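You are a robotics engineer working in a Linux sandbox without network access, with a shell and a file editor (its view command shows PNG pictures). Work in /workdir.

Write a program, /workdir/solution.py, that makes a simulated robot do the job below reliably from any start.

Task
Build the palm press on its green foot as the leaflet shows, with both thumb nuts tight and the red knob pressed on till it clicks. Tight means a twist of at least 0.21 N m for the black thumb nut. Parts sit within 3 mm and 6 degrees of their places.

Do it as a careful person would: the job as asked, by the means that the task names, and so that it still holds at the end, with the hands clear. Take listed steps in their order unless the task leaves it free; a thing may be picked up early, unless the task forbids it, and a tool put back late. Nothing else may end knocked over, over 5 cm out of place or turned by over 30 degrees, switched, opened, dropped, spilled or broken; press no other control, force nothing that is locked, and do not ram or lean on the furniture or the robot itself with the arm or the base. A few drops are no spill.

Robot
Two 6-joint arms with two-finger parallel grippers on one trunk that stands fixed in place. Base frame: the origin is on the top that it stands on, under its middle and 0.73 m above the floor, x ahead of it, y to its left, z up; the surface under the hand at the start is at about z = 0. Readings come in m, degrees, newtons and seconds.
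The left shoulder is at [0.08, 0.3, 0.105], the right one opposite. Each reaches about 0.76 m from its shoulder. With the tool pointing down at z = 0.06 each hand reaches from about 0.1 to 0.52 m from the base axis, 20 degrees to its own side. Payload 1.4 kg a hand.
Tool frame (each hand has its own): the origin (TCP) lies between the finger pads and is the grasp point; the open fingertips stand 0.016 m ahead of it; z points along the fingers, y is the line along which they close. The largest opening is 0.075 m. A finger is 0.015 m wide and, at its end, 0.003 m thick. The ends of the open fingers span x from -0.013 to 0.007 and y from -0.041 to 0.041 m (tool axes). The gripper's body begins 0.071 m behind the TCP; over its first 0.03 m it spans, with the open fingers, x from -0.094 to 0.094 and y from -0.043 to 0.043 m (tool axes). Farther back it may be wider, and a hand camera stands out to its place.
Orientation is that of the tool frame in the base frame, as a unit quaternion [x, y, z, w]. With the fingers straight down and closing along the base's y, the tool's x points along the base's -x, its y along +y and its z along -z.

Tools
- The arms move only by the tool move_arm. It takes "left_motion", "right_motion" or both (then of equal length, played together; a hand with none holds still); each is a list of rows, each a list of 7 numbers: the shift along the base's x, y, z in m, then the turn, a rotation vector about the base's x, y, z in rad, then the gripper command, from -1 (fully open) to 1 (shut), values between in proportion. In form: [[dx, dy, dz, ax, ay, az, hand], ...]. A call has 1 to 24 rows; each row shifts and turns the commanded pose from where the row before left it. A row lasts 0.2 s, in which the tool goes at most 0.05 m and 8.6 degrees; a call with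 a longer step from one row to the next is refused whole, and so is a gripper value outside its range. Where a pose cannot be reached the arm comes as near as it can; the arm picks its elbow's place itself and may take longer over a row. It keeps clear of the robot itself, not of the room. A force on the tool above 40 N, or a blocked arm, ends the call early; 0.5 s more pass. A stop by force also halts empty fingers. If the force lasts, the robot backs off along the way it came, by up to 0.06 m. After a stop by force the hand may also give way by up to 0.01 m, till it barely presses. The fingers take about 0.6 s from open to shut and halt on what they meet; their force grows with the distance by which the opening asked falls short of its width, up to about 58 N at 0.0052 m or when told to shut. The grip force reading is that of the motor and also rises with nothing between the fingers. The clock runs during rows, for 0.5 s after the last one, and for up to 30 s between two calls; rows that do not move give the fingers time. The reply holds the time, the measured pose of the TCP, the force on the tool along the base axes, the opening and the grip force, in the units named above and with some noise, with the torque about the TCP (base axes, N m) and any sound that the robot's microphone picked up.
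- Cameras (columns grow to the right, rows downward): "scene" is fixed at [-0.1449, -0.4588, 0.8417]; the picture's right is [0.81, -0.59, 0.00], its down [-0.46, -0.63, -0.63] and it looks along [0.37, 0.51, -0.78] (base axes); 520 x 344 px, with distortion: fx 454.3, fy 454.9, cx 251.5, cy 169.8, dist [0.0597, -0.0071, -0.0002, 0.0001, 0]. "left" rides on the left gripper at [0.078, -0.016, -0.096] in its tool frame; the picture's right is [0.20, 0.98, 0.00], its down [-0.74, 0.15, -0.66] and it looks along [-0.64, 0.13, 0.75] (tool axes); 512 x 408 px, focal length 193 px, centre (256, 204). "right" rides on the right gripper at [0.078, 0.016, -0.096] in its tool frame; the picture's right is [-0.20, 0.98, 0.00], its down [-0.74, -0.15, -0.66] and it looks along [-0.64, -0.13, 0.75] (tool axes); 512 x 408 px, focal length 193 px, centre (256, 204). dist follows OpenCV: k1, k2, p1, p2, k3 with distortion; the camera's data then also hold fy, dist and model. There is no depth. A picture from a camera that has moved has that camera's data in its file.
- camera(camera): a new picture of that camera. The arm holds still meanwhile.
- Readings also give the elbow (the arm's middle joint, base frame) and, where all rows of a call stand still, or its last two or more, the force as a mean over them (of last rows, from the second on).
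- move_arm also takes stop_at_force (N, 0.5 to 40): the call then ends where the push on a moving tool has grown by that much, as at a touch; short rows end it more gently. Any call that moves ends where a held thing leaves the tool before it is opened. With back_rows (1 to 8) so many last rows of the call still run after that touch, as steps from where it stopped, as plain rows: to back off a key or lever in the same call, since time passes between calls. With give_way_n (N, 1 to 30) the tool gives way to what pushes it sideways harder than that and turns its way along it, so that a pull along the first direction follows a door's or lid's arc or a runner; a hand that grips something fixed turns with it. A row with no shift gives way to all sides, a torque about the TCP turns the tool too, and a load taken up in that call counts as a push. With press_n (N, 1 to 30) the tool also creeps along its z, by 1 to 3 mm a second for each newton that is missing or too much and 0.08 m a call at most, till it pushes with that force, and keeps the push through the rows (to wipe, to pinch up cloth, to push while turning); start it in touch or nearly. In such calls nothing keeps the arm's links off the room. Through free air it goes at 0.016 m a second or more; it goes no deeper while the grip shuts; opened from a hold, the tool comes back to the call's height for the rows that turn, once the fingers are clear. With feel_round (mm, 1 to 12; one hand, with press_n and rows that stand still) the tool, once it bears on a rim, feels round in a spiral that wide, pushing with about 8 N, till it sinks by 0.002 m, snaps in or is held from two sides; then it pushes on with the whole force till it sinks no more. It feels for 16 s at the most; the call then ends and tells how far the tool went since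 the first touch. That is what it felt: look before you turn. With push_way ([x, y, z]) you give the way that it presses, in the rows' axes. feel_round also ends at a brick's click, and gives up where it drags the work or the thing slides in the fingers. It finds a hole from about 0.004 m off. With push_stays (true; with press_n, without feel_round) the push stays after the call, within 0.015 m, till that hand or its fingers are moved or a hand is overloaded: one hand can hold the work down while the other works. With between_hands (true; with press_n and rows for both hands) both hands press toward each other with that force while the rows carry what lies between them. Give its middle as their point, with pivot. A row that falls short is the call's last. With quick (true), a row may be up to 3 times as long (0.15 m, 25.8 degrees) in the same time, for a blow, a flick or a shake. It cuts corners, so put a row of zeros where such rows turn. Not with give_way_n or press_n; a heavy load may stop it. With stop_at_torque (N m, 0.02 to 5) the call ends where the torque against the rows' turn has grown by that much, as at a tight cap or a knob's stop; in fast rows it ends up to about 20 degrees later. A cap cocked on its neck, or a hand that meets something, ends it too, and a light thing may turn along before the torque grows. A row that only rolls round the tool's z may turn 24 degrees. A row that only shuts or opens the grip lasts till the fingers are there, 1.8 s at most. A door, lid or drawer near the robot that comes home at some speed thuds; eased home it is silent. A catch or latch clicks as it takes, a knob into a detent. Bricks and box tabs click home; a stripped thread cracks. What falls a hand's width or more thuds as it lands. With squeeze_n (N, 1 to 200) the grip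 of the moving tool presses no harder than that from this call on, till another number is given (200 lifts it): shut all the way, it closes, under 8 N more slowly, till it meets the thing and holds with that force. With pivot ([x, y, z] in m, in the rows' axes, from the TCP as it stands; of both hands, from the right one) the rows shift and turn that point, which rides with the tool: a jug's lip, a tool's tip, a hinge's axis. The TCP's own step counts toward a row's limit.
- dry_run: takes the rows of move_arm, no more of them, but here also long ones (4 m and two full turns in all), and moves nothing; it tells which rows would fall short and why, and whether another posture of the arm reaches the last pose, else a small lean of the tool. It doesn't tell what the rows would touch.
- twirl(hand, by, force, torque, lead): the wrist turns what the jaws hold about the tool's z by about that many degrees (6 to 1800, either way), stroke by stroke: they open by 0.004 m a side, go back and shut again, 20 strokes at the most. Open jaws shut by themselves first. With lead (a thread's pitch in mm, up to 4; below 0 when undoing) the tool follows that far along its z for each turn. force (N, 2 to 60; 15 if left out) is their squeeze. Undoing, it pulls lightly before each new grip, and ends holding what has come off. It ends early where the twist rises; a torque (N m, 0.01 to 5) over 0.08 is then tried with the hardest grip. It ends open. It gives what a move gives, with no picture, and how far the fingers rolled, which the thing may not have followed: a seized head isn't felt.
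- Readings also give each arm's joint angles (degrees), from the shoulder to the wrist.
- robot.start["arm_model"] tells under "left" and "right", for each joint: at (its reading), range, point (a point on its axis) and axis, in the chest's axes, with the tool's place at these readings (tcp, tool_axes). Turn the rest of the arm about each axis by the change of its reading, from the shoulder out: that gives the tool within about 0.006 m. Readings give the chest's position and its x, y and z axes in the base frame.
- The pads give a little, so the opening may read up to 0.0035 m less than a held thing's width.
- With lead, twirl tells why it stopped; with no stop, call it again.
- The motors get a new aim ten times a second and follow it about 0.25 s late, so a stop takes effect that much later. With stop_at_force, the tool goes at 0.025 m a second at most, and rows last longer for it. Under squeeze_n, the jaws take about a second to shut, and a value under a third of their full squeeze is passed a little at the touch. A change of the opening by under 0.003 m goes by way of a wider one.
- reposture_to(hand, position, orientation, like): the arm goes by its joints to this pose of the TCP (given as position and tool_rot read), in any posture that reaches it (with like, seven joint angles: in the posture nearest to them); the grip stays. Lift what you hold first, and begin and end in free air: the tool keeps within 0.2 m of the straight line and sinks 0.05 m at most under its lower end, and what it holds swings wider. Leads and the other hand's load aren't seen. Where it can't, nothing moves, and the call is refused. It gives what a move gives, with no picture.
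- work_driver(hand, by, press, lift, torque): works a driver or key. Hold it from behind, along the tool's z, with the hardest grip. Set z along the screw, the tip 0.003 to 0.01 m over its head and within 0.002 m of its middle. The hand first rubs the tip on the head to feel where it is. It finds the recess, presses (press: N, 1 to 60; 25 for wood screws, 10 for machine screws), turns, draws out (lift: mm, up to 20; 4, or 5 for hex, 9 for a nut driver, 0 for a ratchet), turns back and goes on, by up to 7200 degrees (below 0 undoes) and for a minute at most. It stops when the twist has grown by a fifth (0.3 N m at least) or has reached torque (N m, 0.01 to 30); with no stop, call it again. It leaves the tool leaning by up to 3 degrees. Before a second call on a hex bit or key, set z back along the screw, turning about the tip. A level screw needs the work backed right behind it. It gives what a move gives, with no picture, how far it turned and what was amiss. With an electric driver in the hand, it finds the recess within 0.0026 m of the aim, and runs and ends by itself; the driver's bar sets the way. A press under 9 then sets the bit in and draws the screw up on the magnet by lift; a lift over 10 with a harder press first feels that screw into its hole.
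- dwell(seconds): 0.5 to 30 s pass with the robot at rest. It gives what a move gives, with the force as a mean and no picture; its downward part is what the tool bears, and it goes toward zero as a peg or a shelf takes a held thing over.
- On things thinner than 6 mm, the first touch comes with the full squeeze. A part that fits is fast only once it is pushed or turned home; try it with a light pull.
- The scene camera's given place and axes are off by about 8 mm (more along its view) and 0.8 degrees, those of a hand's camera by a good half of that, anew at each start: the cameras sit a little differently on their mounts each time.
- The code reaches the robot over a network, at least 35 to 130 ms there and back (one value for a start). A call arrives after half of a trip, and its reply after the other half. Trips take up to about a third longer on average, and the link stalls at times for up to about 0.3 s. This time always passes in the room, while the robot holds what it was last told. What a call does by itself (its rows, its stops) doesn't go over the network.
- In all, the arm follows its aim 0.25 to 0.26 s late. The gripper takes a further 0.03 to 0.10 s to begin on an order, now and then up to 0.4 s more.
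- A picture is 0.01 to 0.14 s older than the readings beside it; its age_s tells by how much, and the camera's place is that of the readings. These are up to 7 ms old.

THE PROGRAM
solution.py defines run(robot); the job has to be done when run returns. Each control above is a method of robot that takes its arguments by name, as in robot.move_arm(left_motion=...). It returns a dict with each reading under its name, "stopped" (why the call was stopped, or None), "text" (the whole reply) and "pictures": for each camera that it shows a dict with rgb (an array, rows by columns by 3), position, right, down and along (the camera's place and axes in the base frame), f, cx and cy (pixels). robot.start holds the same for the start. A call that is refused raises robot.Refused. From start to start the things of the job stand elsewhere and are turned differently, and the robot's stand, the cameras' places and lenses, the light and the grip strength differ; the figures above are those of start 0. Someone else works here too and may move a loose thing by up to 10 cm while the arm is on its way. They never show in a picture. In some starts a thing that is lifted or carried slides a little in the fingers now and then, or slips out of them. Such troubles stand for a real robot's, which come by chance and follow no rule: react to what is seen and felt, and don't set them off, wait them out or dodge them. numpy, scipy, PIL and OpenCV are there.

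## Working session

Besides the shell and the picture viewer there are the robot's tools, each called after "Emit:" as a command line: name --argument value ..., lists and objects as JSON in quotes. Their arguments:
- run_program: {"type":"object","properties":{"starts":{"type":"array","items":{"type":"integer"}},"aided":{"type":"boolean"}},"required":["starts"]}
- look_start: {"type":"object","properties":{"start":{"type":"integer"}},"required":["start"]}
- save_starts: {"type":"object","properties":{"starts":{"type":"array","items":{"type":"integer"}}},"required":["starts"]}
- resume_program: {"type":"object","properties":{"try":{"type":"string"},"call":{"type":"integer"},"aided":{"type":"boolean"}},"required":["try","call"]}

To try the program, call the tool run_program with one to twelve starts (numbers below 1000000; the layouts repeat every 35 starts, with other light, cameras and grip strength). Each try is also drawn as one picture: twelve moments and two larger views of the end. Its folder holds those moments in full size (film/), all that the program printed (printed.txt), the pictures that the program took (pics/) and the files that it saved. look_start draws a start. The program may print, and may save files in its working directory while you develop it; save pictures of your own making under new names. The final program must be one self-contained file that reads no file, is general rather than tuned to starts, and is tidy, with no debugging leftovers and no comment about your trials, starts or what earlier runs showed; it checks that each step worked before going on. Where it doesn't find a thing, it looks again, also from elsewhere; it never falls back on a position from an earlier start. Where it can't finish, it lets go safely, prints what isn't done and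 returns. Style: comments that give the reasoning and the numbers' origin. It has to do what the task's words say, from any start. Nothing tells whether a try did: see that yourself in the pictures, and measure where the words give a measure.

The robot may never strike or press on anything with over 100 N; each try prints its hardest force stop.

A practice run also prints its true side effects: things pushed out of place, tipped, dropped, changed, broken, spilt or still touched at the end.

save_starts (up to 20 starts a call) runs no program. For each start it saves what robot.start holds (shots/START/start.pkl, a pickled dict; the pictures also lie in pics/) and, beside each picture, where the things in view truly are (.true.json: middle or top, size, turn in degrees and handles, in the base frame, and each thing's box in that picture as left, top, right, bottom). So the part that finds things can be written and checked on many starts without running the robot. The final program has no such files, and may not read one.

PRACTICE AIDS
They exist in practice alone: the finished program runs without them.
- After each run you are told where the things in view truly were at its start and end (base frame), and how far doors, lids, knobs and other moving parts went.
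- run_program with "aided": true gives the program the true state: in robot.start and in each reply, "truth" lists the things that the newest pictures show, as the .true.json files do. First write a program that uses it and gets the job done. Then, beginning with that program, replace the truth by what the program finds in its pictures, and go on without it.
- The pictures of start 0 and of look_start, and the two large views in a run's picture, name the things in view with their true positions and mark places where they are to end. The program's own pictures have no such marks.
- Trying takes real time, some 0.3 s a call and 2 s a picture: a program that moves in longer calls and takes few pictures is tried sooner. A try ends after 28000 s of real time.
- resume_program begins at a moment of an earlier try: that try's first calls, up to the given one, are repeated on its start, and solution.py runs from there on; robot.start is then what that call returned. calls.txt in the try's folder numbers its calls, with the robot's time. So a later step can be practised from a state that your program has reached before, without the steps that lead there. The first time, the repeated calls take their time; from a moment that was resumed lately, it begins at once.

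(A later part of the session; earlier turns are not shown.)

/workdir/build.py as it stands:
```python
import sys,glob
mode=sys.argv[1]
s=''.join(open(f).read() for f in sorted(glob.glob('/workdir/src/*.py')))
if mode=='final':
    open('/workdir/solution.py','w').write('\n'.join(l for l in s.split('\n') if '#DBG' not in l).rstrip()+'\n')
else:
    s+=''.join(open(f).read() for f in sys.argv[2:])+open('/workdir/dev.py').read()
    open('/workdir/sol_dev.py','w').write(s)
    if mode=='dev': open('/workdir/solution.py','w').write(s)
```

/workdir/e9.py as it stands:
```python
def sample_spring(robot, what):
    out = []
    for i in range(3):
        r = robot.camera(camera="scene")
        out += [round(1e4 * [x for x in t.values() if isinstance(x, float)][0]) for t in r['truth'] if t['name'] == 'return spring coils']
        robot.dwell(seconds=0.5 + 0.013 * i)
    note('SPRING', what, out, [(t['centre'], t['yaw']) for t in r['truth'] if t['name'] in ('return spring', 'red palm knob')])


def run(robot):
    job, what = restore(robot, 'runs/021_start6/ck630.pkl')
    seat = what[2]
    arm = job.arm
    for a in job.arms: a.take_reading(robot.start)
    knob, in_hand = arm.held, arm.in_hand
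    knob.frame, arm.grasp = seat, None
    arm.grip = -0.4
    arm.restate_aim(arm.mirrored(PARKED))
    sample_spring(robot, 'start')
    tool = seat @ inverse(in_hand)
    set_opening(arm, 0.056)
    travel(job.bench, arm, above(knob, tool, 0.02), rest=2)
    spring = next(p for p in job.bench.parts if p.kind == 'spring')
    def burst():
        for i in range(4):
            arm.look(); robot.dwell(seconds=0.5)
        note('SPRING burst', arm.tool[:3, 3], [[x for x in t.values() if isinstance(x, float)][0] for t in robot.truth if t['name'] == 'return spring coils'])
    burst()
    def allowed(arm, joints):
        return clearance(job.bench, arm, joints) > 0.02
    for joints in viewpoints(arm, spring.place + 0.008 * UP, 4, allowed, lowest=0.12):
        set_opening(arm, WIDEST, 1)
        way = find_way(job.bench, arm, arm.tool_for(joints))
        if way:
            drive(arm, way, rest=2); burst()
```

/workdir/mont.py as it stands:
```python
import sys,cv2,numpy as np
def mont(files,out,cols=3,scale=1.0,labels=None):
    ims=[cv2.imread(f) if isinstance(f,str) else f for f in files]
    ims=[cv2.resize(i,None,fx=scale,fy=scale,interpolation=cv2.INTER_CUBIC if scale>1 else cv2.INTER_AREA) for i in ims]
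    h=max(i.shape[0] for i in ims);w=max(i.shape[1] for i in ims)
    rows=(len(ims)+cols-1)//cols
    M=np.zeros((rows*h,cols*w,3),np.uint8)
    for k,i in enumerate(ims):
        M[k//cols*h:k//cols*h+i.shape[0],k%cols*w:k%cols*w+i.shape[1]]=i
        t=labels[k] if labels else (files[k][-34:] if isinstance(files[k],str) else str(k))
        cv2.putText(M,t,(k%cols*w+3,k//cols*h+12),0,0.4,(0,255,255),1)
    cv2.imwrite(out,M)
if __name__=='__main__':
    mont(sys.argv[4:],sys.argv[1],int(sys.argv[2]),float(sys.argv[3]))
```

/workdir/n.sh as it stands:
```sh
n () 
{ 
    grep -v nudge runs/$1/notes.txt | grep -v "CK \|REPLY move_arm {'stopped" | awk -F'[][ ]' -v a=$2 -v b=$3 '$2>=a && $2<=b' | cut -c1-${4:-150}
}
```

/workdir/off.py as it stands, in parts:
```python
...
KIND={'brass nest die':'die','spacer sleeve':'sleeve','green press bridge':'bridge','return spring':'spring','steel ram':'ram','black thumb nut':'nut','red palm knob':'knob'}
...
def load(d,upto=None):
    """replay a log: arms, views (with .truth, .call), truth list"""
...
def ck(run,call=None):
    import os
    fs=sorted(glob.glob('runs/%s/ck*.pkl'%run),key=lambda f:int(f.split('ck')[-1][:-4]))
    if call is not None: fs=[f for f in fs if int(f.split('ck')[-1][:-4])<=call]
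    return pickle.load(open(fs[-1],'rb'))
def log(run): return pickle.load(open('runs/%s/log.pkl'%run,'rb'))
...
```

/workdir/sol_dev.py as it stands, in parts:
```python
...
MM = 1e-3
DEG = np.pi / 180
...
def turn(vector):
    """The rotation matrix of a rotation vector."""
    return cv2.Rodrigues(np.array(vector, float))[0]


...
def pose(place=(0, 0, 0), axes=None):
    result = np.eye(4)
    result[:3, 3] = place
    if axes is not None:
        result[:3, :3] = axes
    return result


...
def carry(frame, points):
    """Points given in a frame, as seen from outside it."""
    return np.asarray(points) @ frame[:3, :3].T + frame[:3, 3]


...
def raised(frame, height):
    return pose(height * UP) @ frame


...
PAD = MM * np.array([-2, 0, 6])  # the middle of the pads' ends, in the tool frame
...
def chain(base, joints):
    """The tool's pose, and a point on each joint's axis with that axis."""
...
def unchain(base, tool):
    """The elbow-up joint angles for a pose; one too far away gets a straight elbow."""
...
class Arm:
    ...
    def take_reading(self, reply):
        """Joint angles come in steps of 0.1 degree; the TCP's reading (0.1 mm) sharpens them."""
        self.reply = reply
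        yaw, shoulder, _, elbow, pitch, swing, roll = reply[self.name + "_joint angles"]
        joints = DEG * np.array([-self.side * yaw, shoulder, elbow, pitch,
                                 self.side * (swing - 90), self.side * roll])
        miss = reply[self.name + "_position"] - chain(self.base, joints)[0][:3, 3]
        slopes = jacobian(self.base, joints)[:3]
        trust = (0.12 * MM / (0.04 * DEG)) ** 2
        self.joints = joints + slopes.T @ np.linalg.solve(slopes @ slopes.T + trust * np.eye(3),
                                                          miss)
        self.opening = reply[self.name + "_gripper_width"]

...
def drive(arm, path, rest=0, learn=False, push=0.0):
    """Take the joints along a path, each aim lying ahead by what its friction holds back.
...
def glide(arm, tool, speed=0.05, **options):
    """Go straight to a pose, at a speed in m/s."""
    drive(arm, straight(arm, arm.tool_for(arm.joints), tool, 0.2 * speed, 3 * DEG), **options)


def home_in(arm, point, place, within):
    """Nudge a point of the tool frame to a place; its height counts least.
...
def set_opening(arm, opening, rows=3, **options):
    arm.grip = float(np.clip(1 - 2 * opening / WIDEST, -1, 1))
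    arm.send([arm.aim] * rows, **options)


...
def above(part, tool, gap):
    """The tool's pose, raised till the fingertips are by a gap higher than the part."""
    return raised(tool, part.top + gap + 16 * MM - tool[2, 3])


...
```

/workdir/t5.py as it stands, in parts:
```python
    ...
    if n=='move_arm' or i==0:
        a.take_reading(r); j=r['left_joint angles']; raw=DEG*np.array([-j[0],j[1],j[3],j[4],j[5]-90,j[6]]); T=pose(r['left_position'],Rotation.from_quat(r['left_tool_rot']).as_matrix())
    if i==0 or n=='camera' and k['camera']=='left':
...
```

Emit:
resume_program --try "021_start6" --call 666 --aided true

```text
start 6: the program ran to its end; ended at 1106 s after 63 calls; force stops 0; side effects: none; picture: runs/028_start6/film.png
truly, at the start (base frame, m): brass nest die middle [0.424, 0.183, 0.01], turned -109.0 degrees; spacer sleeve middle [0.217, -0.031, 0.038], turned -140.0 degrees; spacer sleeve middle [0.427, 0.049, 0.038], turned -7.0 degrees; green press bridge middle [0.264, -0.184, 0.012], turned 165.0 degrees; return spring middle [0.167, 0.079, 0.008], turned 49.0 degrees; steel ram middle [0.349, 0.135, 0.051], turned -139.0 degrees; black thumb nut middle [0.23, 0.217, 0.008], turned -117.0 degrees; black thumb nut middle [0.355, 0.199, 0.008], turned 28.0 degrees; red palm knob middle [0.26, -0.28, 0.016], turned -120.0 degrees; big plunger middle [0.387, 0.333, 0.016], turned -60.0 degrees; big plunger middle [0.349, 0.333, 0.016], turned -130.0 degrees; short steel spring coils middle [0.387, 0.377, 0.016], slid to 0.0 (shut 0.0, open 0.007); short steel spring middle [0.387, 0.377, 0.009], turned 90.0 degrees; big plunger middle [0.311, 0.333, 0.016], turned 160.0 degrees; ram holder middle [0.38,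 -0.205, 0.019], turned -90.0 degrees; short steel spring coils middle [0.349, 0.377, 0.016], slid to 0.0 (shut 0.0, open 0.007)
truly, at the end (base frame, m): brass nest die middle [0.28, 0.01, 0.02], turned -29.0 degrees; spacer sleeve middle [0.28, 0.059, 0.056], turned -142.0 degrees; spacer sleeve middle [0.28, -0.04, 0.056], turned 2.0 degrees; green press bridge middle [0.28, 0.01, 0.105], turned -90.0 degrees; return spring middle [0.28, 0.011, 0.116], turned 29.0 degrees; steel ram middle [0.28, 0.01, 0.106], turned -160.0 degrees; black thumb nut middle [0.28, -0.04, 0.116], turned 150.0 degrees; black thumb nut middle [0.28, 0.06, 0.116], turned -133.0 degrees; red palm knob middle [0.28, 0.01, 0.162], turned -31.0 degrees; return spring coils middle [0.28, 0.011, 0.13], slid to 0.0012 (shut 0.0, open 0.014); ram holder middle [0.38, -0.205, 0.019], turned -90.0 degrees; big plunger middle [0.273, 0.333, 0.016], turned 90.0 degrees; big plunger middle [0.311, 0.333, 0.016], turned 160.0 degrees; big plunger middle [0.349, 0.333, 0.016], turned -130.0 degrees; palm press leaflet middle [0.565, -0.045, 0.133], turned -92.0 degrees; big plunger middle [0.387, 0.333, 0.016], turned -60.0 degrees
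truly, parts that move: short steel spring coils slides from 0 (shut) to 7 (open) mm: 0 at the start, 0 to 0 on the way, 0 at the end; return spring coils slides from 0 (shut) to 14 (open) mm: 1.4 at the start, 0.8 to 1.5 on the way, 1.2 at the end
```

```bash
cd /workdir; grep "SPRING\|Trace" runs/028_start6/notes.txt | cut -d' ' -f4- | cut -c1-300; cat > t30.py <<'EOF'
from off import *
L=log('028_start6'); P=[r['pictures']['right']['rgb'] for n,k,r in L if n=='camera' and k['camera']=='right']
ims=[]
for i in range(0,len(P),4):
    a=np.array(P[i:i+4]).astype(np.float32); a=np.array([cv2.GaussianBlur(x,(0,0),0.6) for x in a]); sd=a.mean(3).std(0,ddof=1)
    y,x=np.unravel_index(cv2.blur(sd,(9,9))[40:-40,40:-40].argmax(),(328,432)); y+=40;x+=40
    print(np.median(sd),np.percentile(sd,99.9),sd.max(),x,y)
    c=np.s_[y-40:y+40,x-40:x+40]
    ims.append(cv2.resize(np.vstack([a[0][c][...,::-1],np.dstack([np.clip(sd[c]*25,0,255)]*3)]).astype(np.uint8),None,fx=3,fy=3,interpolation=cv2.INTER_NEAREST))
cv2.imwrite('tmp/a.png',np.hstack(ims))
EOF
python3 t30.py
```

```text
start [13, 13, 10] [([0.28, 0.01, 0.116], 29.0), ([0.28, 0.01, 0.162], -31.0)]
burst [0.279 0.007 0.21 ] [0.0013]
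burst [ 0.249 -0.076  0.173] [0.0009]
burst [ 0.293 -0.092  0.169] [0.0012]
burst [ 0.374 -0.019  0.167] [0.0012]
burst [0.197 0.017 0.119] [0.0012]
4.8175344 11.262362 35.862743 250 84
5.246933 15.601328 54.643444 358 56
4.089985 18.179989 44.169765 245 64
4.5012894 20.505512 35.837154 456 254
3.3746262 24.27062 50.03745 83 269
```

View /workdir/tmp/a.png

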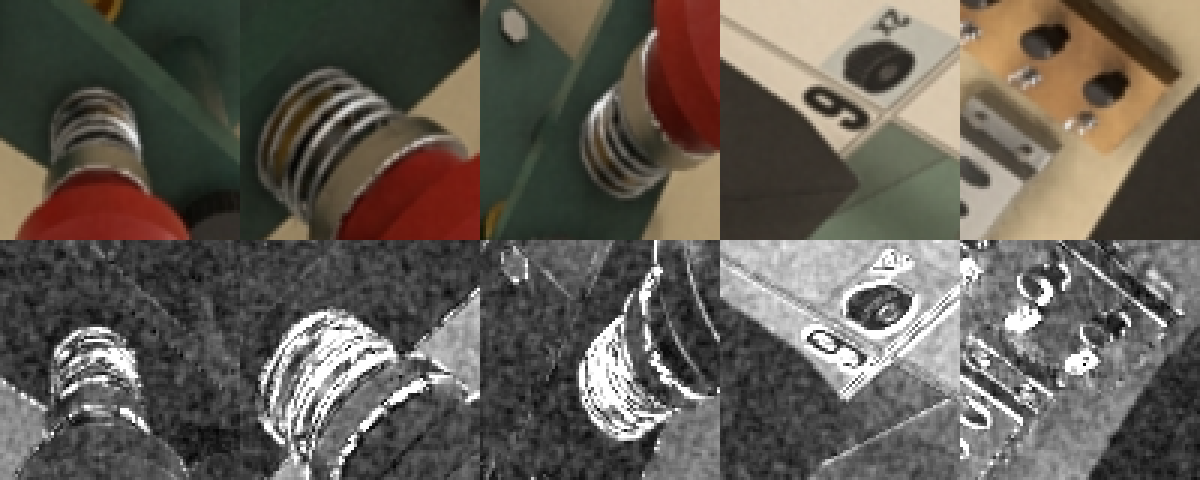

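```bash
cd /workdir; python3 - <<'EOF'
s=open('e9.py').read()
s=s[:s.index("    spring = next")]+'''    episodes = 0
    for k in range(14):
        dx, dy = [(2, 1), (1, 0), (2, 2), (0, 0), (1, -1)][k % 5]
        glide(arm, raised(tool, -MM), rest=2)
        home_in(arm, PAD, carry(raised(tool, -MM), PAD), 0.7 * MM)
        set_opening(arm, 0, 4)
        glide(arm, pose([dx * MM, dy * MM, -3 * MM]) @ tool, 0.02, rest=1)
        drive(arm, [arm.joints])
        set_opening(arm, 0.056)
        glide(arm, above(knob, arm.goal, 0.05), 0.1)
        for wait in range(10):
            if set(sample_spring(robot, (k, wait))) == {12}: break
            robot.dwell(seconds=12)
        episodes += wait > 0
        if episodes == 4: break
'''
s=s.replace("in ('return spring', 'red palm knob')])\n","in ('return spring', 'red palm knob')])\n    return out\n")
open('e9.py','w').write(s)
EOF
python3 build.py dev e9.py
```

```text
(no output)
```

Emit:
resume_program --try "021_start6" --call 666 --aided true

```text
start 6: the program ran to its end; ended at 1245 s after 194 calls; force stops 0; side effects: none; picture: runs/029_start6/film.png
truly, at the start (base frame, m): brass nest die middle [0.424, 0.183, 0.01], turned -109.0 degrees; spacer sleeve middle [0.217, -0.031, 0.038], turned -140.0 degrees; spacer sleeve middle [0.427, 0.049, 0.038], turned -7.0 degrees; green press bridge middle [0.264, -0.184, 0.012], turned 165.0 degrees; return spring middle [0.167, 0.079, 0.008], turned 49.0 degrees; steel ram middle [0.349, 0.135, 0.051], turned -139.0 degrees; black thumb nut middle [0.23, 0.217, 0.008], turned -117.0 degrees; black thumb nut middle [0.355, 0.199, 0.008], turned 28.0 degrees; red palm knob middle [0.26, -0.28, 0.016], turned -120.0 degrees; big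 plunger middle [0.387, 0.333, 0.016], turned -60.0 degrees; big plunger middle [0.349, 0.333, 0.016], turned -130.0 degrees; short steel spring coils middle [0.387, 0.377, 0.016], slid to 0.0 (shut 0.0, open 0.007); short steel spring middle [0.387, 0.377, 0.009], turned 90.0 degrees; big plunger middle [0.311, 0.333, 0.016], turned 160.0 degrees; ram holder middle [0.38, -0.205, 0.019], turned -90.0 degrees; short steel spring coils middle [0.349, 0.377, 0.016], slid to 0.0 (shut 0.0, open 0.007)
truly, at the end (base frame, m): brass nest die middle [0.28, 0.01, 0.02], turned -29.0 degrees; spacer sleeve middle [0.28, 0.059, 0.056], turned -142.0 degrees; spacer sleeve middle [0.28, -0.04, 0.056], turned 2.0 degrees; green press bridge middle [0.28, 0.01, 0.105], turned -90.0 degrees; return spring middle [0.28, 0.01, 0.116], turned 30.0 degrees; steel ram middle [0.28, 0.01, 0.106], turned -160.0 degrees; black thumb nut middle [0.28, -0.04, 0.116], turned 150.0 degrees; black thumb nut middle [0.28, 0.06, 0.116], turned -133.0 degrees; red palm knob middle [0.28, 0.01, 0.162], turned -30.0 degrees; return spring coils middle [0.28, 0.01, 0.13], slid to 0.0012 (shut 0.0, open 0.014); palm press leaflet middle [0.565, -0.045, 0.133], turned -92.0 degrees; ram holder middle [0.38, -0.205, 0.019], turned -90.0 degrees; big plunger middle [0.311, 0.333, 0.016], turned 160.0 degrees; big plunger middle [0.349, 0.333, 0.016], turned -130.0 degrees; big plunger middle [0.273, 0.333, 0.016], turned 90.0 degrees; big plunger middle [0.387, 0.333, 0.016], turned -60.0 degrees
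truly, parts that move: short steel spring coils slides from 0 (shut) to 7 (open) mm: 0 at the start, 0 to 0 on the way, 0 at the end; return spring coils slides from 0 (shut) to 14 (open) mm: 1.4 at the start, 0.8 to 2.8 on the way, 1.2 at the end
```

```bash
cd /workdir; grep "SPRING\|Trace" runs/029_start6/notes.txt | cut -d' ' -f4- | sed 's/0\.116\|0\.162//g; s/ //g' | cut -c1-200
```

```text
start[13,13,10][([0.28,0.01,],29.0),([0.28,0.01,],-31.0)]
(0,0)[12,12,12][([0.28,0.01,],29.0),([0.28,0.01,],-31.0)]
(1,0)[12,12,12][([0.28,0.01,],29.0),([0.28,0.01,],-31.0)]
(2,0)[12,12,12][([0.28,0.01,],29.0),([0.28,0.01,],-31.0)]
(3,0)[12,12,12][([0.28,0.01,],29.0),([0.28,0.01,],-31.0)]
(4,0)[12,12,12][([0.28,0.01,],29.0),([0.28,0.01,],-31.0)]
(5,0)[12,12,12][([0.28,0.01,],30.0),([0.28,0.01,],-30.0)]
(6,0)[12,12,12][([0.28,0.01,],31.0),([0.28,0.01,],-29.0)]
(7,0)[12,12,12][([0.28,0.01,],31.0),([0.28,0.01,],-30.0)]
(8,0)[12,12,12][([0.28,0.01,],30.0),([0.28,0.01,],-30.0)]
(9,0)[12,12,12][([0.28,0.01,],30.0),([0.28,0.01,],-30.0)]
(10,0)[12,12,12][([0.28,0.01,],30.0),([0.28,0.01,],-30.0)]
(11,0)[12,12,12][([0.28,0.01,],30.0),([0.28,0.01,],-30.0)]
(12,0)[12,12,12][([0.28,0.01,],30.0),([0.28,0.01,],-30.0)]
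(13,0)[12,12,12][([0.28,0.01,],30.0),([0.28,0.01,],-30.0)]
```

```bash
cd /workdir; . n.sh; for s in 5 14 16 33; do grep -B1 -A0 "ram is not where" runs/021_start$s/notes.txt | cut -c1-150; done; grep -h "measure ram\|held ram" runs/021_start*/notes.txt | awk '{for(i=1;i<=NF;i++) if($i ~ /^0\.[0-9][0-9][0-9]$/){printf "%s:%s ", substr($3,1,1), $i; break}}'; echo; n 021_start7 92 400 170 | grep -v "homed\|errors\|fingers" | tail -32
```

```text
[636 1026s] measure ram [ 0.5 -0.1 -0.1] 0.213 [([0.23, 0.059, 0.106], 0)]
[636 1026s] TROUBLE the ram is not where it was expected
[614 1018s] measure ram [-1.  -0.1 -0.2] 0.196 [([0.281, 0.059, 0.106], 0)]
[614 1018s] TROUBLE the ram is not where it was expected
[634 1030s] measure ram [ 2.8 -3.5 -0. ] 0.186 [([0.211, -0.157, 0.011], 84)]
[634 1030s] TROUBLE the ram is not where it was expected
[528 869s] measure ram [-1.4 -1.  -0.2] 0.229 [([0.28, -0.04, 0.106], 0)]
[528 869s] TROUBLE the ram is not where it was expected
m:0.417 h:0.482 h:0.378 h:0.353 m:0.196 m:0.386 h:0.372 h:0.364 m:0.186 m:0.303 h:0.299 m:0.328 h:0.399 h:0.403 h:0.375 m:0.523 m:0.434 h:0.460 h:0.408 h:0.386 m:0.304 m:0.441 h:0.500 h:0.425 h:0.448 m:0.251 m:0.406 h:0.417 h:0.401 h:0.387 h:0.382 m:0.288 m:0.439 h:0.410 h:0.426 h:0.405 m:0.229 m:0.436 h:0.387 h:0.371 h:0.353 h:0.392 h:0.496 m:0.421 m:0.346 h:0.384 h:0.324 h:0.319 h:0.380 m:0.396 m:0.354 h:0.393 h:0.395 h:0.385 m:0.213 m:0.414 h:0.407 h:0.307 h:0.296 h:0.288 m:0.286 m:0.389 h:0.435 h:0.380 h:0.387 h:0.408 m:0.400 m:0.390 h:0.446 h:0.326 h:0.307 m:0.330 
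[92 128s] sighted die [ 0.281 -0.169  0.01 ] 1.000 0.410 0.403
[92 128s] sighted ram [ 0.38  -0.143  0.05 ] 1.000 0.327 0.496
[92 128s] sighted spring [ 0.373 -0.089  0.014] 1.000 0.171 0.486
[92 128s] grasp die 0.696 right [ 0.  0. 23.] 20.000 True
[96 148s] travel right [ 0.281 -0.169  0.056] safety 1.000 25 0.163 False
[99 156s] measure die [-0.   0.   0.2] 0.398 [([0.284, -0.155, 0.01], 0)]
[104 162s] gripped die 24.400 52.900
[106 164s] held die [-0.5  0.1  0.2 -0.   0.4  0. ] 0.414 [([0.283, -0.156, 0.038], 0)]
[107 164s] travel right [ 0.282 -0.053  0.065] safety 1.000 23 0.177 False
[108 167s] TROUBLE right arm: stopped in row 10 (right hand): the held thing left the tool; the commanded pose is now the measured one
[114 174s] travel right [ 0.201 -0.189  0.14 ] safety 1.000 12 0.163 False
[118 178s] travel right [ 0.235 -0.266  0.14 ] safety 1.000 12 0.163 False
[122 182s] travel right [ 0.238 -0.067  0.14 ] safety 1.000 32 0.163 False
[125 191s] sighted die [ 0.28  -0.056  0.02 ] 1.000 0.442 0.400
[125 191s] grasp die 0.560 right [ 0.  0. 23.] 30.000 True
[129 199s] travel right [ 0.279 -0.056  0.066] safety 1.000 12 0.163 False
[131 203s] measure die [ 2.4  2.6 -0.1] 0.388 []
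[136 210s] gripped die 0.000 41.200
[141 215s] travel right [ 0.206 -0.128  0.14 ] safety 1.000 35 0.163 False
[146 226s] travel right [ 0.234 -0.229  0.19 ] safety 1.000 11 0.163 False
[150 230s] travel right [ 0.217 -0.001  0.14 ] safety 1.000 32 0.163 False
[153 239s] sighted die [ 0.329 -0.332  0.01 ] 1.000 0.311 0.391
[153 239s] grasp die 0.216 right [ 0.  0. 23.] 20.000 True
[157 259s] travel right [ 0.329 -0.332  0.056] safety 1.000 39 0.163 False
[160 268s] measure die [-5.5  2.6 -0. ] 0.224 [([0.342, -0.318, 0.013], 90)]
[160 268s] TROUBLE the die is not where it was expected
[164 273s] travel right [ 0.317 -0.352  0.14 ] safety 1.000 13 0.163 False
[168 278s] travel right [ 0.197 -0.392  0.14 ] safety 1.000 12 0.163 False
[172 282s] travel right [ 0.239 -0.218  0.14 ] safety 1.000 32 0.163 False
[175 291s] sighted die [ 0.329 -0.334  0.013] -0.000 0.380 0.486
[176 291s] travel right [ 0.312 -0.329  0.355] safety 1.000 21 0.163 False
[177 305s] END real 621.467 cpu 61.134
```

```bash
cd /workdir; ls runs/021_start7/pics | tail -6; ls runs/021_start7/ck*; python3 mont.py tmp/a.png 2 1 $(ls runs/021_start7/pics/*.png | tail -4)
```

```text
195_right.json
195_right.png
199_right.json
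199_right.png
205_right.json
205_right.png
runs/021_start7/ck092.pkl
runs/021_start7/ck112.pkl
runs/021_start7/ck139.pkl
runs/021_start7/ck162.pkl
```

View /workdir/tmp/a.png

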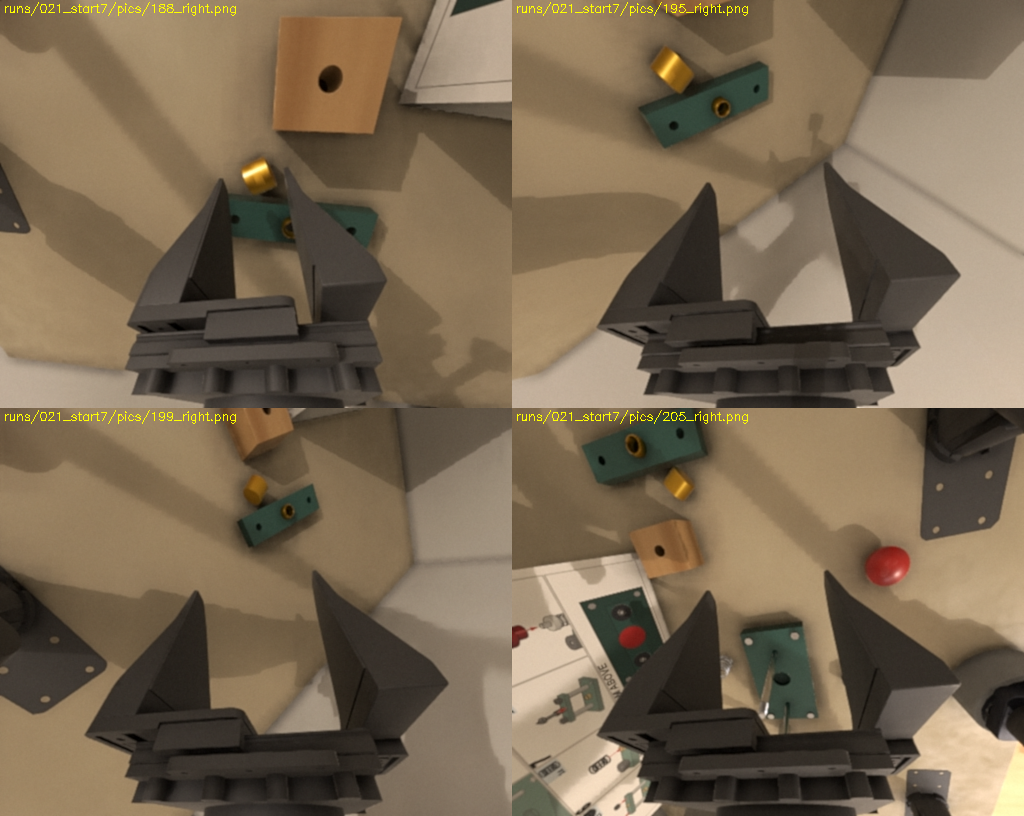

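```bash
cd /workdir; cat > t24.py <<'EOF'
from off import *
for run in sys.argv[1:]:
    run=run.replace('runs/','')
    try: L=log(run)
    except Exception: continue
    notes=open('runs/%s/notes.txt'%run).read().split('\n')
    for i,(n,k,r) in enumerate(L):
        if isinstance(r,dict) and 'left the tool' in (r.get('stopped') or ''):
            arm='left' if 'left_motion' in k else 'right'
            g=[l for l in notes if ' gripped ' in l and int(l[1:].split()[0])<=i]
            if not g or i-int(g[-1][1:].split()[0])>25: continue
            kind=g[-1].split()[3]; after=None
            for n2,k2,r2 in L[i+1:i+40]:
                if n2=='camera':
                    t=[(t['centre'],t['tilt']) for t in r2.get('truth') or [] if KIND.get(t['name'])==kind]
                    if t: after=t; break
            print(run,i,kind,'tool',r[arm+'_position'],'open',r[arm+'_gripper_width'],'->',after)
EOF
export OMP_NUM_THREADS=1; python3 t24.py $(grep -l "left the tool" runs/0{14,15,16,19,20,21}_*/notes.txt | xargs -n1 dirname)
```

```text
014_start7 174 bridge tool [0.382, -0.3111, 0.1695] open 0.0 -> [([0.397, -0.392, 0.012], 0)]
014_start7 553 ram tool [0.2757, -0.0357, 0.2525] open 0.0 -> [([0.386, -0.053, 0.011], 84)]
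019_start23 257 bridge tool [0.1452, -0.4414, 0.1927] open 0.0 -> [([0.161, -0.451, 0.012], 0)]
021_start14 250 bridge tool [0.2341, -0.0136, 0.1676] open 0.0 -> [([0.168, -0.081, 0.012], 0)]
021_start16 667 ram tool [0.2248, -0.1886, 0.0494] open 0.0 -> [([0.212, -0.155, 0.011], 84)]
021_start23 258 sleeve tool [0.219, -0.1115, 0.2092] open 0.0 -> [([0.3, -0.067, 0.01], 90), ([0.203, -0.162, 0.038], 0)]
021_start23 289 die tool [0.3197, -0.3306, 0.171] open 0.0 -> [([0.362, -0.376, 0.01], 0)]
021_start25 127 die tool [0.2766, 0.1589, 0.0633] open 0.0 -> [([-0.469, 0.124, -0.717], 90)]
021_start6 207 bridge tool [0.2765, -0.1596, 0.1688] open 0.0 -> [([0.274, -0.181, 0.012], 0)]
021_start7 108 die tool [0.2906, -0.1139, 0.1813] open 0.0 -> [([0.342, -0.318, 0.013], 90)]
021_start9 345 bridge tool [0.0664, 0.1303, 0.1114] open 0.0 -> [([0.075, 0.133, 0.012], 0)]
```

```bash
cd /workdir; . n.sh; n 021_start31 92 900 170 | grep -v "homed\|errors\|fingers\|turned" | tail -52 | head -24; echo; n 021_start9 92 900 170 | grep -v "homed\|errors\|fingers\|turned\|travel" | grep -A24 "grasp bridge" | head -36
```

```text
[266 369s] travel left [0.298 0.112 0.16 ] safety 1.000 13 0.168 False
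[268 372s] held nut [ 0.5  0.1 -0.4 -0.  -0.4 -0. ] 0.405 [([0.279, 0.11, 0.152], 1)]
[270 374s] held nut [-0.   0.   0.1 -0.  -0.2 -0. ] 0.352 [([0.279, 0.11, 0.139], 0)]
[270 374s] receiver [0.372 0.406 0.031] 0.431
[274 379s] hover [-0.168 -0.084 11.013] [-0.251  0.036 -0.065]
[275 381s] tap nut 0 4.212 [-1.2, 0.0, -0.3]
[276 382s] home nut 0 -1.269 [2.3, -2.8, 0.8]
[280 385s] measure nut [ 0.4  0.5 -0. ] 0.398 [([0.28, 0.11, 0.124], 0)]
[280 385s] stroke left 31 0.000
[282 387s] travel left [0.299 0.109 0.157] safety 1.000 19 0.172 False
[364 582s] grasp nut 0.806 left [ 0.  0. 15.] 10.000 True
[368 584s] travel left [0.182 0.257 0.05 ] safety 1.000 28 0.165 False
[371 592s] measure nut [-0.3  1.   0.1] 0.480 [([0.167, 0.26, 0.008], 0)]
[374 596s] gripped nut 28.600 60.300
[376 598s] held nut [  2.5   0.2  -0.1   0.  -10.3  -0. ] 0.340 [([0.168, 0.26, 0.039], 1)]
[381 602s] held nut [ 0.2  0.1  1.2  0.  -5.8 -0. ] 0.393 [([0.165, 0.26, 0.023], 10)]
[387 609s] measure nut [-1.5 -2.9  0. ] 0.538 [([0.165, 0.257, 0.008], 0)]
[387 609s] grasp nut 0.768 left [ 0.  0. 15.] 20.000 True
[388 609s] guard refuses [0.181 0.256 0.021]
[388 609s] grasp nut 0.731 left [-0.  0. 15.] 30.000 True
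[389 609s] guard refuses [0.182 0.257 0.021]
[389 609s] grasp nut 0.577 left [-0.  0. 15.] 30.000 True
[390 609s] guard refuses [0.181 0.258 0.021]
[390 609s] grasp nut 0.566 left [-0.  0. 15.] 30.000 True

[193 297s] grasp bridge 0.585 left [ 0.  0. 28.] 0.000 [ 0.33   0.235 -0.   ]
[199 303s] measure bridge [ 0.2 -1.2  0.4] 0.536 [([0.069, 0.146, 0.012], 0)]
[204 311s] gripped bridge 17.300 51.100
[206 312s] held bridge [-1.8 -2.1  0.2 -7.1  6.5  0.6] 0.527 [([0.071, 0.14, 0.035], 8)]
[211 317s] held bridge [ -0.8  -1.  -14.9  -1.9   1.6   0.2] 0.224 [([0.073, 0.144, 0.025], 12)]
[216 322s] held bridge [ -2.   -1.9  -6.5 -10.2   9.    0.3] 0.260 [([0.073, 0.146, 0.025], 12)]
[222 329s] measure bridge [ 6.  -2.3  0.3] 0.534 [([0.075, 0.143, 0.012], 0)]
[222 329s] grasp bridge 0.356 right [-50.   0.  18.] -20.000 True
[231 344s] measure bridge [1.  0.5 0.5] 0.532 [([0.075, 0.143, 0.012], 0)]
[237 352s] gripped bridge 35.500 50.600
[239 354s] held bridge [-1.4 -0.3  0.1 -0.   0.6  0.1] 0.489 [([0.075, 0.133, 0.032], 3)]
[242 357s] held bridge [-1.  -0.4  1.2 -0.  -1.3 -0.2] 0.130 [([0.211, 0.057, 0.133], 24)]
[248 364s] held bridge [ -4.5   0.4 -12.5   0.1  14.    0.3] 0.403 [([0.074, 0.153, 0.025], 11)]
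[254 373s] measure bridge [-0.3 -1.5  0.4] 0.494 [([0.074, 0.141, 0.012], 0)]
[254 373s] grasp bridge 0.343 right [ 0.  0. 18.] -20.000 True
[260 378s] measure bridge [-1.5 -0.6  0.2] 0.546 [([0.074, 0.141, 0.012], 0)]
[265 386s] gripped bridge 35.500 50.800
[267 387s] held bridge [-1.2 -0.4  0.4 -0.1  0.5  0.2] 0.534 [([0.074, 0.139, 0.032], 1)]
[270 391s] held bridge [-3.7 -0.1  1.  -0.  15.4  0.2] 0.176 [([0.211, 0.06, 0.146], 25)]
[276 398s] held bridge [-1.7 -0.   1.9 -0.   6.1  0.1] 0.144 [([0.07, 0.151, 0.034], 19)]
[281 403s] held bridge [-1.2 -0.   0.4  0.   6.6  0.1] 0.174 [([0.071, 0.146, 0.035], 20)]
[286 408s] held bridge [-3.4  0.   1.8 -0.   6.5  0.2] 0.169 [([0.073, 0.147, 0.033], 19)]
[291 414s] held bridge [-1.2 -0.2  3.2  0.1 14.8  0.4] 0.258 [([0.073, 0.147, 0.032], 18)]
[297 422s] measure bridge [0.3 3.9 0.6] 0.506 [([0.073, 0.144, 0.012], 0)]
[297 422s] grasp bridge 0.256 right [-25.   0.  18.] -10.000 True
[303 428s] measure bridge [-0.7 -0.1  0.2] 0.557 [([0.073, 0.144, 0.012], 0)]
[309 437s] gripped bridge 35.500 50.800
[311 439s] held bridge [-1.5 -0.4 -0.2 -0.2  2.5 -0.1] 0.529 [([0.073, 0.143, 0.034], 3)]
[314 442s] held bridge [  1.4   0.1 -24.2  -0.   -7.1   0. ] 0.113 [([0.226, 0.046, 0.133], 42)]
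[320 450s] held bridge [-2.2  0.3 -4.7  0.1  9.4  0.6] 0.495 [([0.068, 0.146, 0.022], 9)]
[326 458s] measure bridge [-1.7 -5.5  0.5] 0.548 [([0.071, 0.138, 0.012], 0)]
[326 458s] grasp bridge 0.582 right [ 0.  0. 28.] 0.000 [ 0.395 -0.26  -0.   ]
[327 458s] guard refuses [0.063 0.138 0.034]
[327 458s] grasp bridge 0.580 left [ 0.  0. 28.] 0.000 [ 0.33   0.235 -0.   ]
[336 476s] measure bridge [-3.  -1.3  0.4] 0.513 [([0.071, 0.138, 0.012], 0)]
[341 483s] gripped bridge 17.300 50.800
```

```bash
cd /workdir; . n.sh; n 021_start31 390 900 150 | grep -v "homed\|errors\|fingers\|turned" | cut -d' ' -f3- | uniq -c | tail -22; python3 - <<'EOF'
from off import *
L=log('021_start31')
for i in (386,388,389):
    n,k,r=L[i]; print(i,n,r['text'][:420].replace('\n',' | '))
print(np.cumsum(np.array(L[388][1]['left_motion'])[:,:3],0)[:6]+L[386][2]['left_position'])
EOF
```

```text
      1 grasp nut 0.566 left [-0.  0. 15.] 30.000 True
      1 guard refuses [0.181 0.255 0.021]
      1 grasp nut 0.505 left [-0.  0. 15.] 30.000 True
      1 guard refuses [0.181 0.255 0.021]
      1 grasp nut 0.460 left [ 0.  0. 15.] 10.000 True
      1 guard refuses [0.181 0.257 0.021]
      1 grasp nut 0.378 left [-0.  0. 18.] 40.000 True
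      1 guard refuses [0.182 0.258 0.023]
      1 grasp nut 0.377 left [-0.  0. 18.] 40.000 True
      1 guard refuses [0.181 0.254 0.023]
      1 grasp nut 0.254 right [ 0.  0. 15.] -40.000 True
      1 travel left [0.326 0.318 0.386] safety 0.300 0 0.265 True
      1 TROUBLE the left arm has no clear way
      1 grasp nut 0.254 right [ 0.  0. 15.] -40.000 True
      1 travel left [0.326 0.318 0.386] safety 0.300 0 0.265 True
      1 TROUBLE the left arm has no clear way
      1 grasp nut 0.254 right [ 0.  0. 15.] -40.000 True
      1 travel left [0.326 0.318 0.386] safety 0.300 0 0.265 True
      1 TROUBLE the left arm has no clear way
      8 TROUBLE left arm: out of reach
      1 travel left [0.326 0.318 0.386] safety 0.300 0 0.265 True
      1 END real 1289.733 cpu 65.740
386 move_arm clock: 609.1 | left_position: [0.1733, 0.2574, 0.0563] | left_tool_rot: [-0.4, 0.883, -0.092, -0.23] | left_wrist_force: [0.1, 0.4, -1.5] | left_torque: [-0.01, -0.04, -0.02] | left_gripper_width: 0.0376 | left_finger_force: 0.1 | left_joint angles: [-12.9, -2.6, 0.0, 134.9, 72.3, 74.8, 32.5] | left_elbow: [0.0678, 0.3019, 0.369] | right_position: [0.3213, -0.3149, 0.3675] | right_tool_rot: [0.029, 0.802, -0.019, 0.597] | right_wrist_forc
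388 dry_run left hand would fall short: row 17, 18 (row 17: the arm would meet the robot's body; short by 0.023 m and 7.0 degrees; another posture of the arm reaches the last pose)
389 dry_run left hand would fall short: row 9, 10 (row 9: the arm would meet the robot's body; short by 0.032 m and 6.0 degrees; another posture of the arm reaches the last pose)
[[0.17  0.257 0.11 ]
 [0.195 0.272 0.157]
 [0.205 0.272 0.189]
 [0.19  0.249 0.192]
 [0.188 0.244 0.191]
 [0.195 0.241 0.191]]
```

```bash
cd /workdir; python3 - <<'EOF'
from off import *
L=log('021_start31')
for i in range(394,420):
    n,k,r=L[i]
    print(i,n,(r if isinstance(r,str) else r['text'][:150] if n=='dry_run' else (r['left_position'],r['left_joint angles'], 'OOR' if 'out of reach' in r['text'] else '')))
for i in (388,389):
    job,_=ck('021_start31',i); arms,_,_=load('runs/021_start31',i); a=arms[0]
    T=chain(a.base,a.aim)[0]
    for j,row in enumerate(L[i][1]['left_motion']):
        T=pose(T[:3,3]+row[:3],turn(row[3:6])@T[:3,:3])
        if j>=(14 if i==388 else 6): print(j+1,T[:3,3].round(3),(unchain(a.base,T)/DEG).round())
EOF
```

```text
394 dry_run left hand would fall short: row 8, 9, 10 (row 8: the arm would meet the robot's body; short by 0.014 m and 2.0 degrees; another posture of the arm rea
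395 dry_run left hand would fall short: row 17, 18, 19 (row 17: the arm would meet the robot's body; short by 0.026 m and 4.0 degrees; another posture of the arm 
396 move_arm ([0.1765, 0.2582, 0.0956], [-12.9, -6.9, 0.0, 128.4, 81.8, 74.7, 32.7], '')
397 reposture_to ([0.175, 0.2576, 0.0965], [-12.9, -6.9, 0.0, 128.3, 82.3, 74.7, 32.6], '')
398 move_arm ([0.1754, 0.256, 0.1334], [-20.7, -22.8, 0.0, 127.8, 84.8, 66.5, 22.7], '')
399 reposture_to ([0.1753, 0.2557, 0.1337], [-20.9, -22.4, 0.0, 127.8, 85.0, 66.0, 21.7], '')
400 move_arm ([0.1837, 0.258, 0.1464], [-41.4, -31.2, 0.0, 134.2, 84.9, 45.4, -6.4], 'OOR')
401 move_arm ([0.1842, 0.2575, 0.147], [-41.4, -31.2, 0.0, 134.2, 85.0, 45.0, -6.6], 'OOR')
402 move_arm ([0.1842, 0.2575, 0.147], [-41.4, -31.2, 0.0, 134.2, 85.0, 45.0, -6.6], 'OOR')
403 move_arm ([0.1842, 0.2575, 0.147], [-41.4, -31.2, 0.0, 134.2, 85.0, 45.0, -6.6], 'OOR')
404 move_arm ([0.1842, 0.2575, 0.147], [-41.4, -31.2, 0.0, 134.2, 85.0, 44.9, -6.6], 'OOR')
405 move_arm ([0.1842, 0.2575, 0.147], [-41.4, -31.2, 0.0, 134.2, 85.0, 44.9, -6.6], 'OOR')
406 move_arm ([0.1842, 0.2575, 0.147], [-41.4, -31.2, 0.0, 134.2, 85.0, 44.9, -6.6], 'OOR')
407 move_arm ([0.1842, 0.2575, 0.147], [-41.4, -31.2, 0.0, 134.2, 85.0, 44.9, -6.6], 'OOR')
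408 move_arm ([0.1843, 0.2575, 0.147], [-41.4, -31.2, 0.0, 134.2, 85.0, 44.9, -6.6], 'OOR')
409 move_arm ([0.1843, 0.2576, 0.147], [-41.4, -31.2, 0.0, 134.2, 85.0, 44.9, -6.6], 'OOR')Traceback (most recent call last):
  File "<stdin>", line 4, in <module>
IndexError: list index out of range
```

```bash
cd /workdir; . n.sh; n 021_start16 590 900 150 | grep -v "homed\|errors\|fingers\|turned\|travel\|receiver\|hover" | head -30; for s in 5 9 23; do echo == $s; grep -B7 "not get where" runs/021_start$s/notes.txt | cut -c1-170 | head -8 | grep -v "CK"; done
```

```text
[590 981s] measure spring [-0.1  0.2  0.1] 0.193 [([0.147, -0.2, 0.008], 0)]
[595 988s] gripped spring 22.700 50.300
[597 990s] held spring [ 1.5  0.1 -0.3 -0.  -0.4  0. ] 0.304 [([0.148, -0.196, 0.03], 1)]
[600 994s] held spring [-0.3  0.1  0.   0.  -0.4 -0. ] 0.256 [([0.229, 0.012, 0.145], 0)]
[602 996s] held spring [ 0.4  0.1 -0.2  0.  -0.4 -0. ] 0.288 [([0.229, 0.011, 0.131], 1)]
[605 1001s] tap spring 0 5.072 [-0.8, 1.3, -0.9]
[606 1002s] home spring 0 1.031 [1.3, -1.8, 0.0]
[610 1006s] measure spring [-2.   0.2  0.1] 0.248 [([0.229, 0.011, 0.116], 0)]
[610 1006s] grasp ram 0.934 left [ 0.  0. 86.] -30.000 True
[616 1010s] measure ram [-0.1  0.5 -0.1] 0.386 [([0.204, -0.142, 0.051], 0)]
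[621 1017s] gripped ram 26.900 50.100
[623 1019s] held ram [ 15.   -0.4   5.1  -0.2 -11.3  -0. ] 0.372 [([0.204, -0.138, 0.076], 2)]
[628 1024s] held ram [ 3.2 -0.5  0.1 -0.3 -2.1 -0. ] 0.364 [([0.199, -0.132, 0.058], 12)]
[634 1030s] measure ram [ 2.8 -3.5 -0. ] 0.186 [([0.211, -0.157, 0.011], 84)]
[634 1030s] TROUBLE the ram is not where it was expected
[651 1056s] sighted ram [ 0.212 -0.158  0.01 ] 0.099 0.286 0.327
[651 1056s] grasp ram 0.745 right [ 0.  0. 86.] -76.326 True
[658 1071s] measure ram [4.8 1.1 0. ] 0.303 []
[664 1080s] gripped ram 26.600 49.700
[666 1081s] held ram [ 55.6   0.6   4.6   0.2 -14.8   0.1] 0.299 [([0.212, -0.155, 0.011], 84)]
[667 1082s] TROUBLE right arm: stopped in row 1 (right hand): the held thing left the tool; the commanded pose is now the measured one
[684 1107s] sighted ram [ 0.215 -0.156  0.01 ] 0.099 0.253 0.330
[684 1107s] grasp ram 0.370 right [ 0.  0. 86.] 48.297 True
[690 1118s] measure ram [-1.   2.5  0.1] 0.328 []
[698 1129s] gripped ram 26.900 50.200
[700 1130s] held ram [ 1.4  0.  -0.1 -0.  -0.7 -0. ] 0.399 []
[706 1142s] held ram [-1.3 -0.  -1.5 -0.  -0.5  0. ] 0.403 [([0.232, 0.009, 0.203], 1)]
[708 1144s] held ram [-2.6 -0.  -0.2 -0.   1.7  0. ] 0.375 [([0.231, 0.01, 0.192], 1)]
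[720 1159s] tap ram 0 5.341 [-2.3, -0.6, 0.7]
[721 1161s] home ram 0 0.042 [0.1, 0.3, 0.7]
== 5
[554 929s] receiver [ 0.015 -0.139 -0.164] 0.392
[556 932s]   nudge [-0.065  0.491  1.241] [ 0.    -0.165  0.    -0.086  0.     0.   ] [ 0.008 -0.18  -0.025 -0.102  0.061 -0.09 ]
[557 933s]   nudge [-0.377  1.101  1.815] [ 0.    -0.232  0.    -0.166  0.194  0.   ] [ 0.009 -0.096 -0.058 -0.048 -0.002 -0.001]
[558 934s]   nudge [0.084 0.501 1.086] [ 0.     0.     0.    -0.093  0.     0.   ] [-0.032 -0.043 -0.253  0.381  0.129 -0.008]
[559 935s]   nudge [-0.719 -0.767  2.128] [ 0.    -0.359  0.     0.159  0.074  0.   ] [ 0.059  0.043 -0.189 -0.63  -0.143 -0.095]
[560 937s]   nudge [1.496 3.784 1.748] [ 0.     0.     0.    -0.74   0.073  0.   ] [ 0.035  0.038 -1.065  0.17  -0.213 -0.004]
[560 937s] not homed [2.321 3.13  6.225] [[-0.321 -0.219 -0.324  0.18  -0.239  0.063] [-0.002 -0.234  0.135 -0.609  0.311  0.096]]
[560 937s] TROUBLE the right hand does not get where it is sent
== 9
[710 1153s] held ram [ 0.6  0.1  0.1  0.1 -0.4 -0. ] 0.387 [([0.225, 0.063, 0.192], 4)]
[710 1153s] receiver [-0.473  0.387 -0.017] 0.388
[712 1156s]   nudge [  1.658  -0.266 -11.93 ] [0.    2.    0.    0.    0.286 0.   ] [ 0.03   1.326  0.407 -0.133  0.303  0.094]
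[713 1158s]   nudge [  0.738   0.631 -10.771] [0.    2.    0.    0.219 0.221 0.   ] [ 0.166  1.221  0.676 -0.221  0.202  0.006]
[714 1159s]   nudge [  1.176   1.928 -10.183] [0.    2.    0.    0.35  0.467 0.   ] [ 0.021  1.15   0.828 -0.264  0.379 -0.003]
[714 1159s] not homed [ 0.496  1.886 -9.807] [[-0.067  0.172 -0.039  0.141  0.289 -0.103] [ 0.272  0.01   0.013 -0.46  -0.019 -0.006]]
[714 1159s] TROUBLE the left hand does not get where it is sent
== 23
[398 725s]   nudge [ 2.061 -0.253 -0.09 ] [ 0.     0.16   0.    -0.248  0.737  0.   ] [ 0.516  0.182 -0.573  0.167 -0.664 -0.097]
[399 727s]   nudge [ 2.337 -0.123 -0.278] [ 0.     0.224  0.    -0.251  0.87   0.   ] [ 0.528  0.249 -0.508  0.125 -0.425 -0.105]
[400 728s]   nudge [ 3.043  0.289 -0.555] [ 0.     0.353  0.    -0.227  1.2    0.   ] [ 0.359  0.264 -0.198  0.068  0.184 -0.099]
[401 729s]   nudge [ 3.045  1.126 -0.767] [ 0.     0.432  0.    -0.     1.303  0.   ] [ 0.311  0.387 -0.284  0.043  0.413  0.007]
[402 730s]   nudge [ 3.249  0.836 -0.976] [ 0.     0.477  0.    -0.129  1.368  0.   ] [ 0.534  0.289 -0.443  0.32  -0.318 -0.012]
[403 732s]   nudge [ 3.096  1.398 -0.91 ] [0.    0.503 0.    0.    1.394 0.   ] [ 0.545  0.212 -0.215 -0.02  -0.022 -0.002]
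[403 732s] not homed [ 3.096  1.398 -0.91 ] [[ 0.022  0.786 -0.447  0.27  -0.174  0.077] [ 0.204  0.12  -0.311 -0.033 -0.37  -0.197]]
[403 732s] TROUBLE the left hand does not get where it is sent
```

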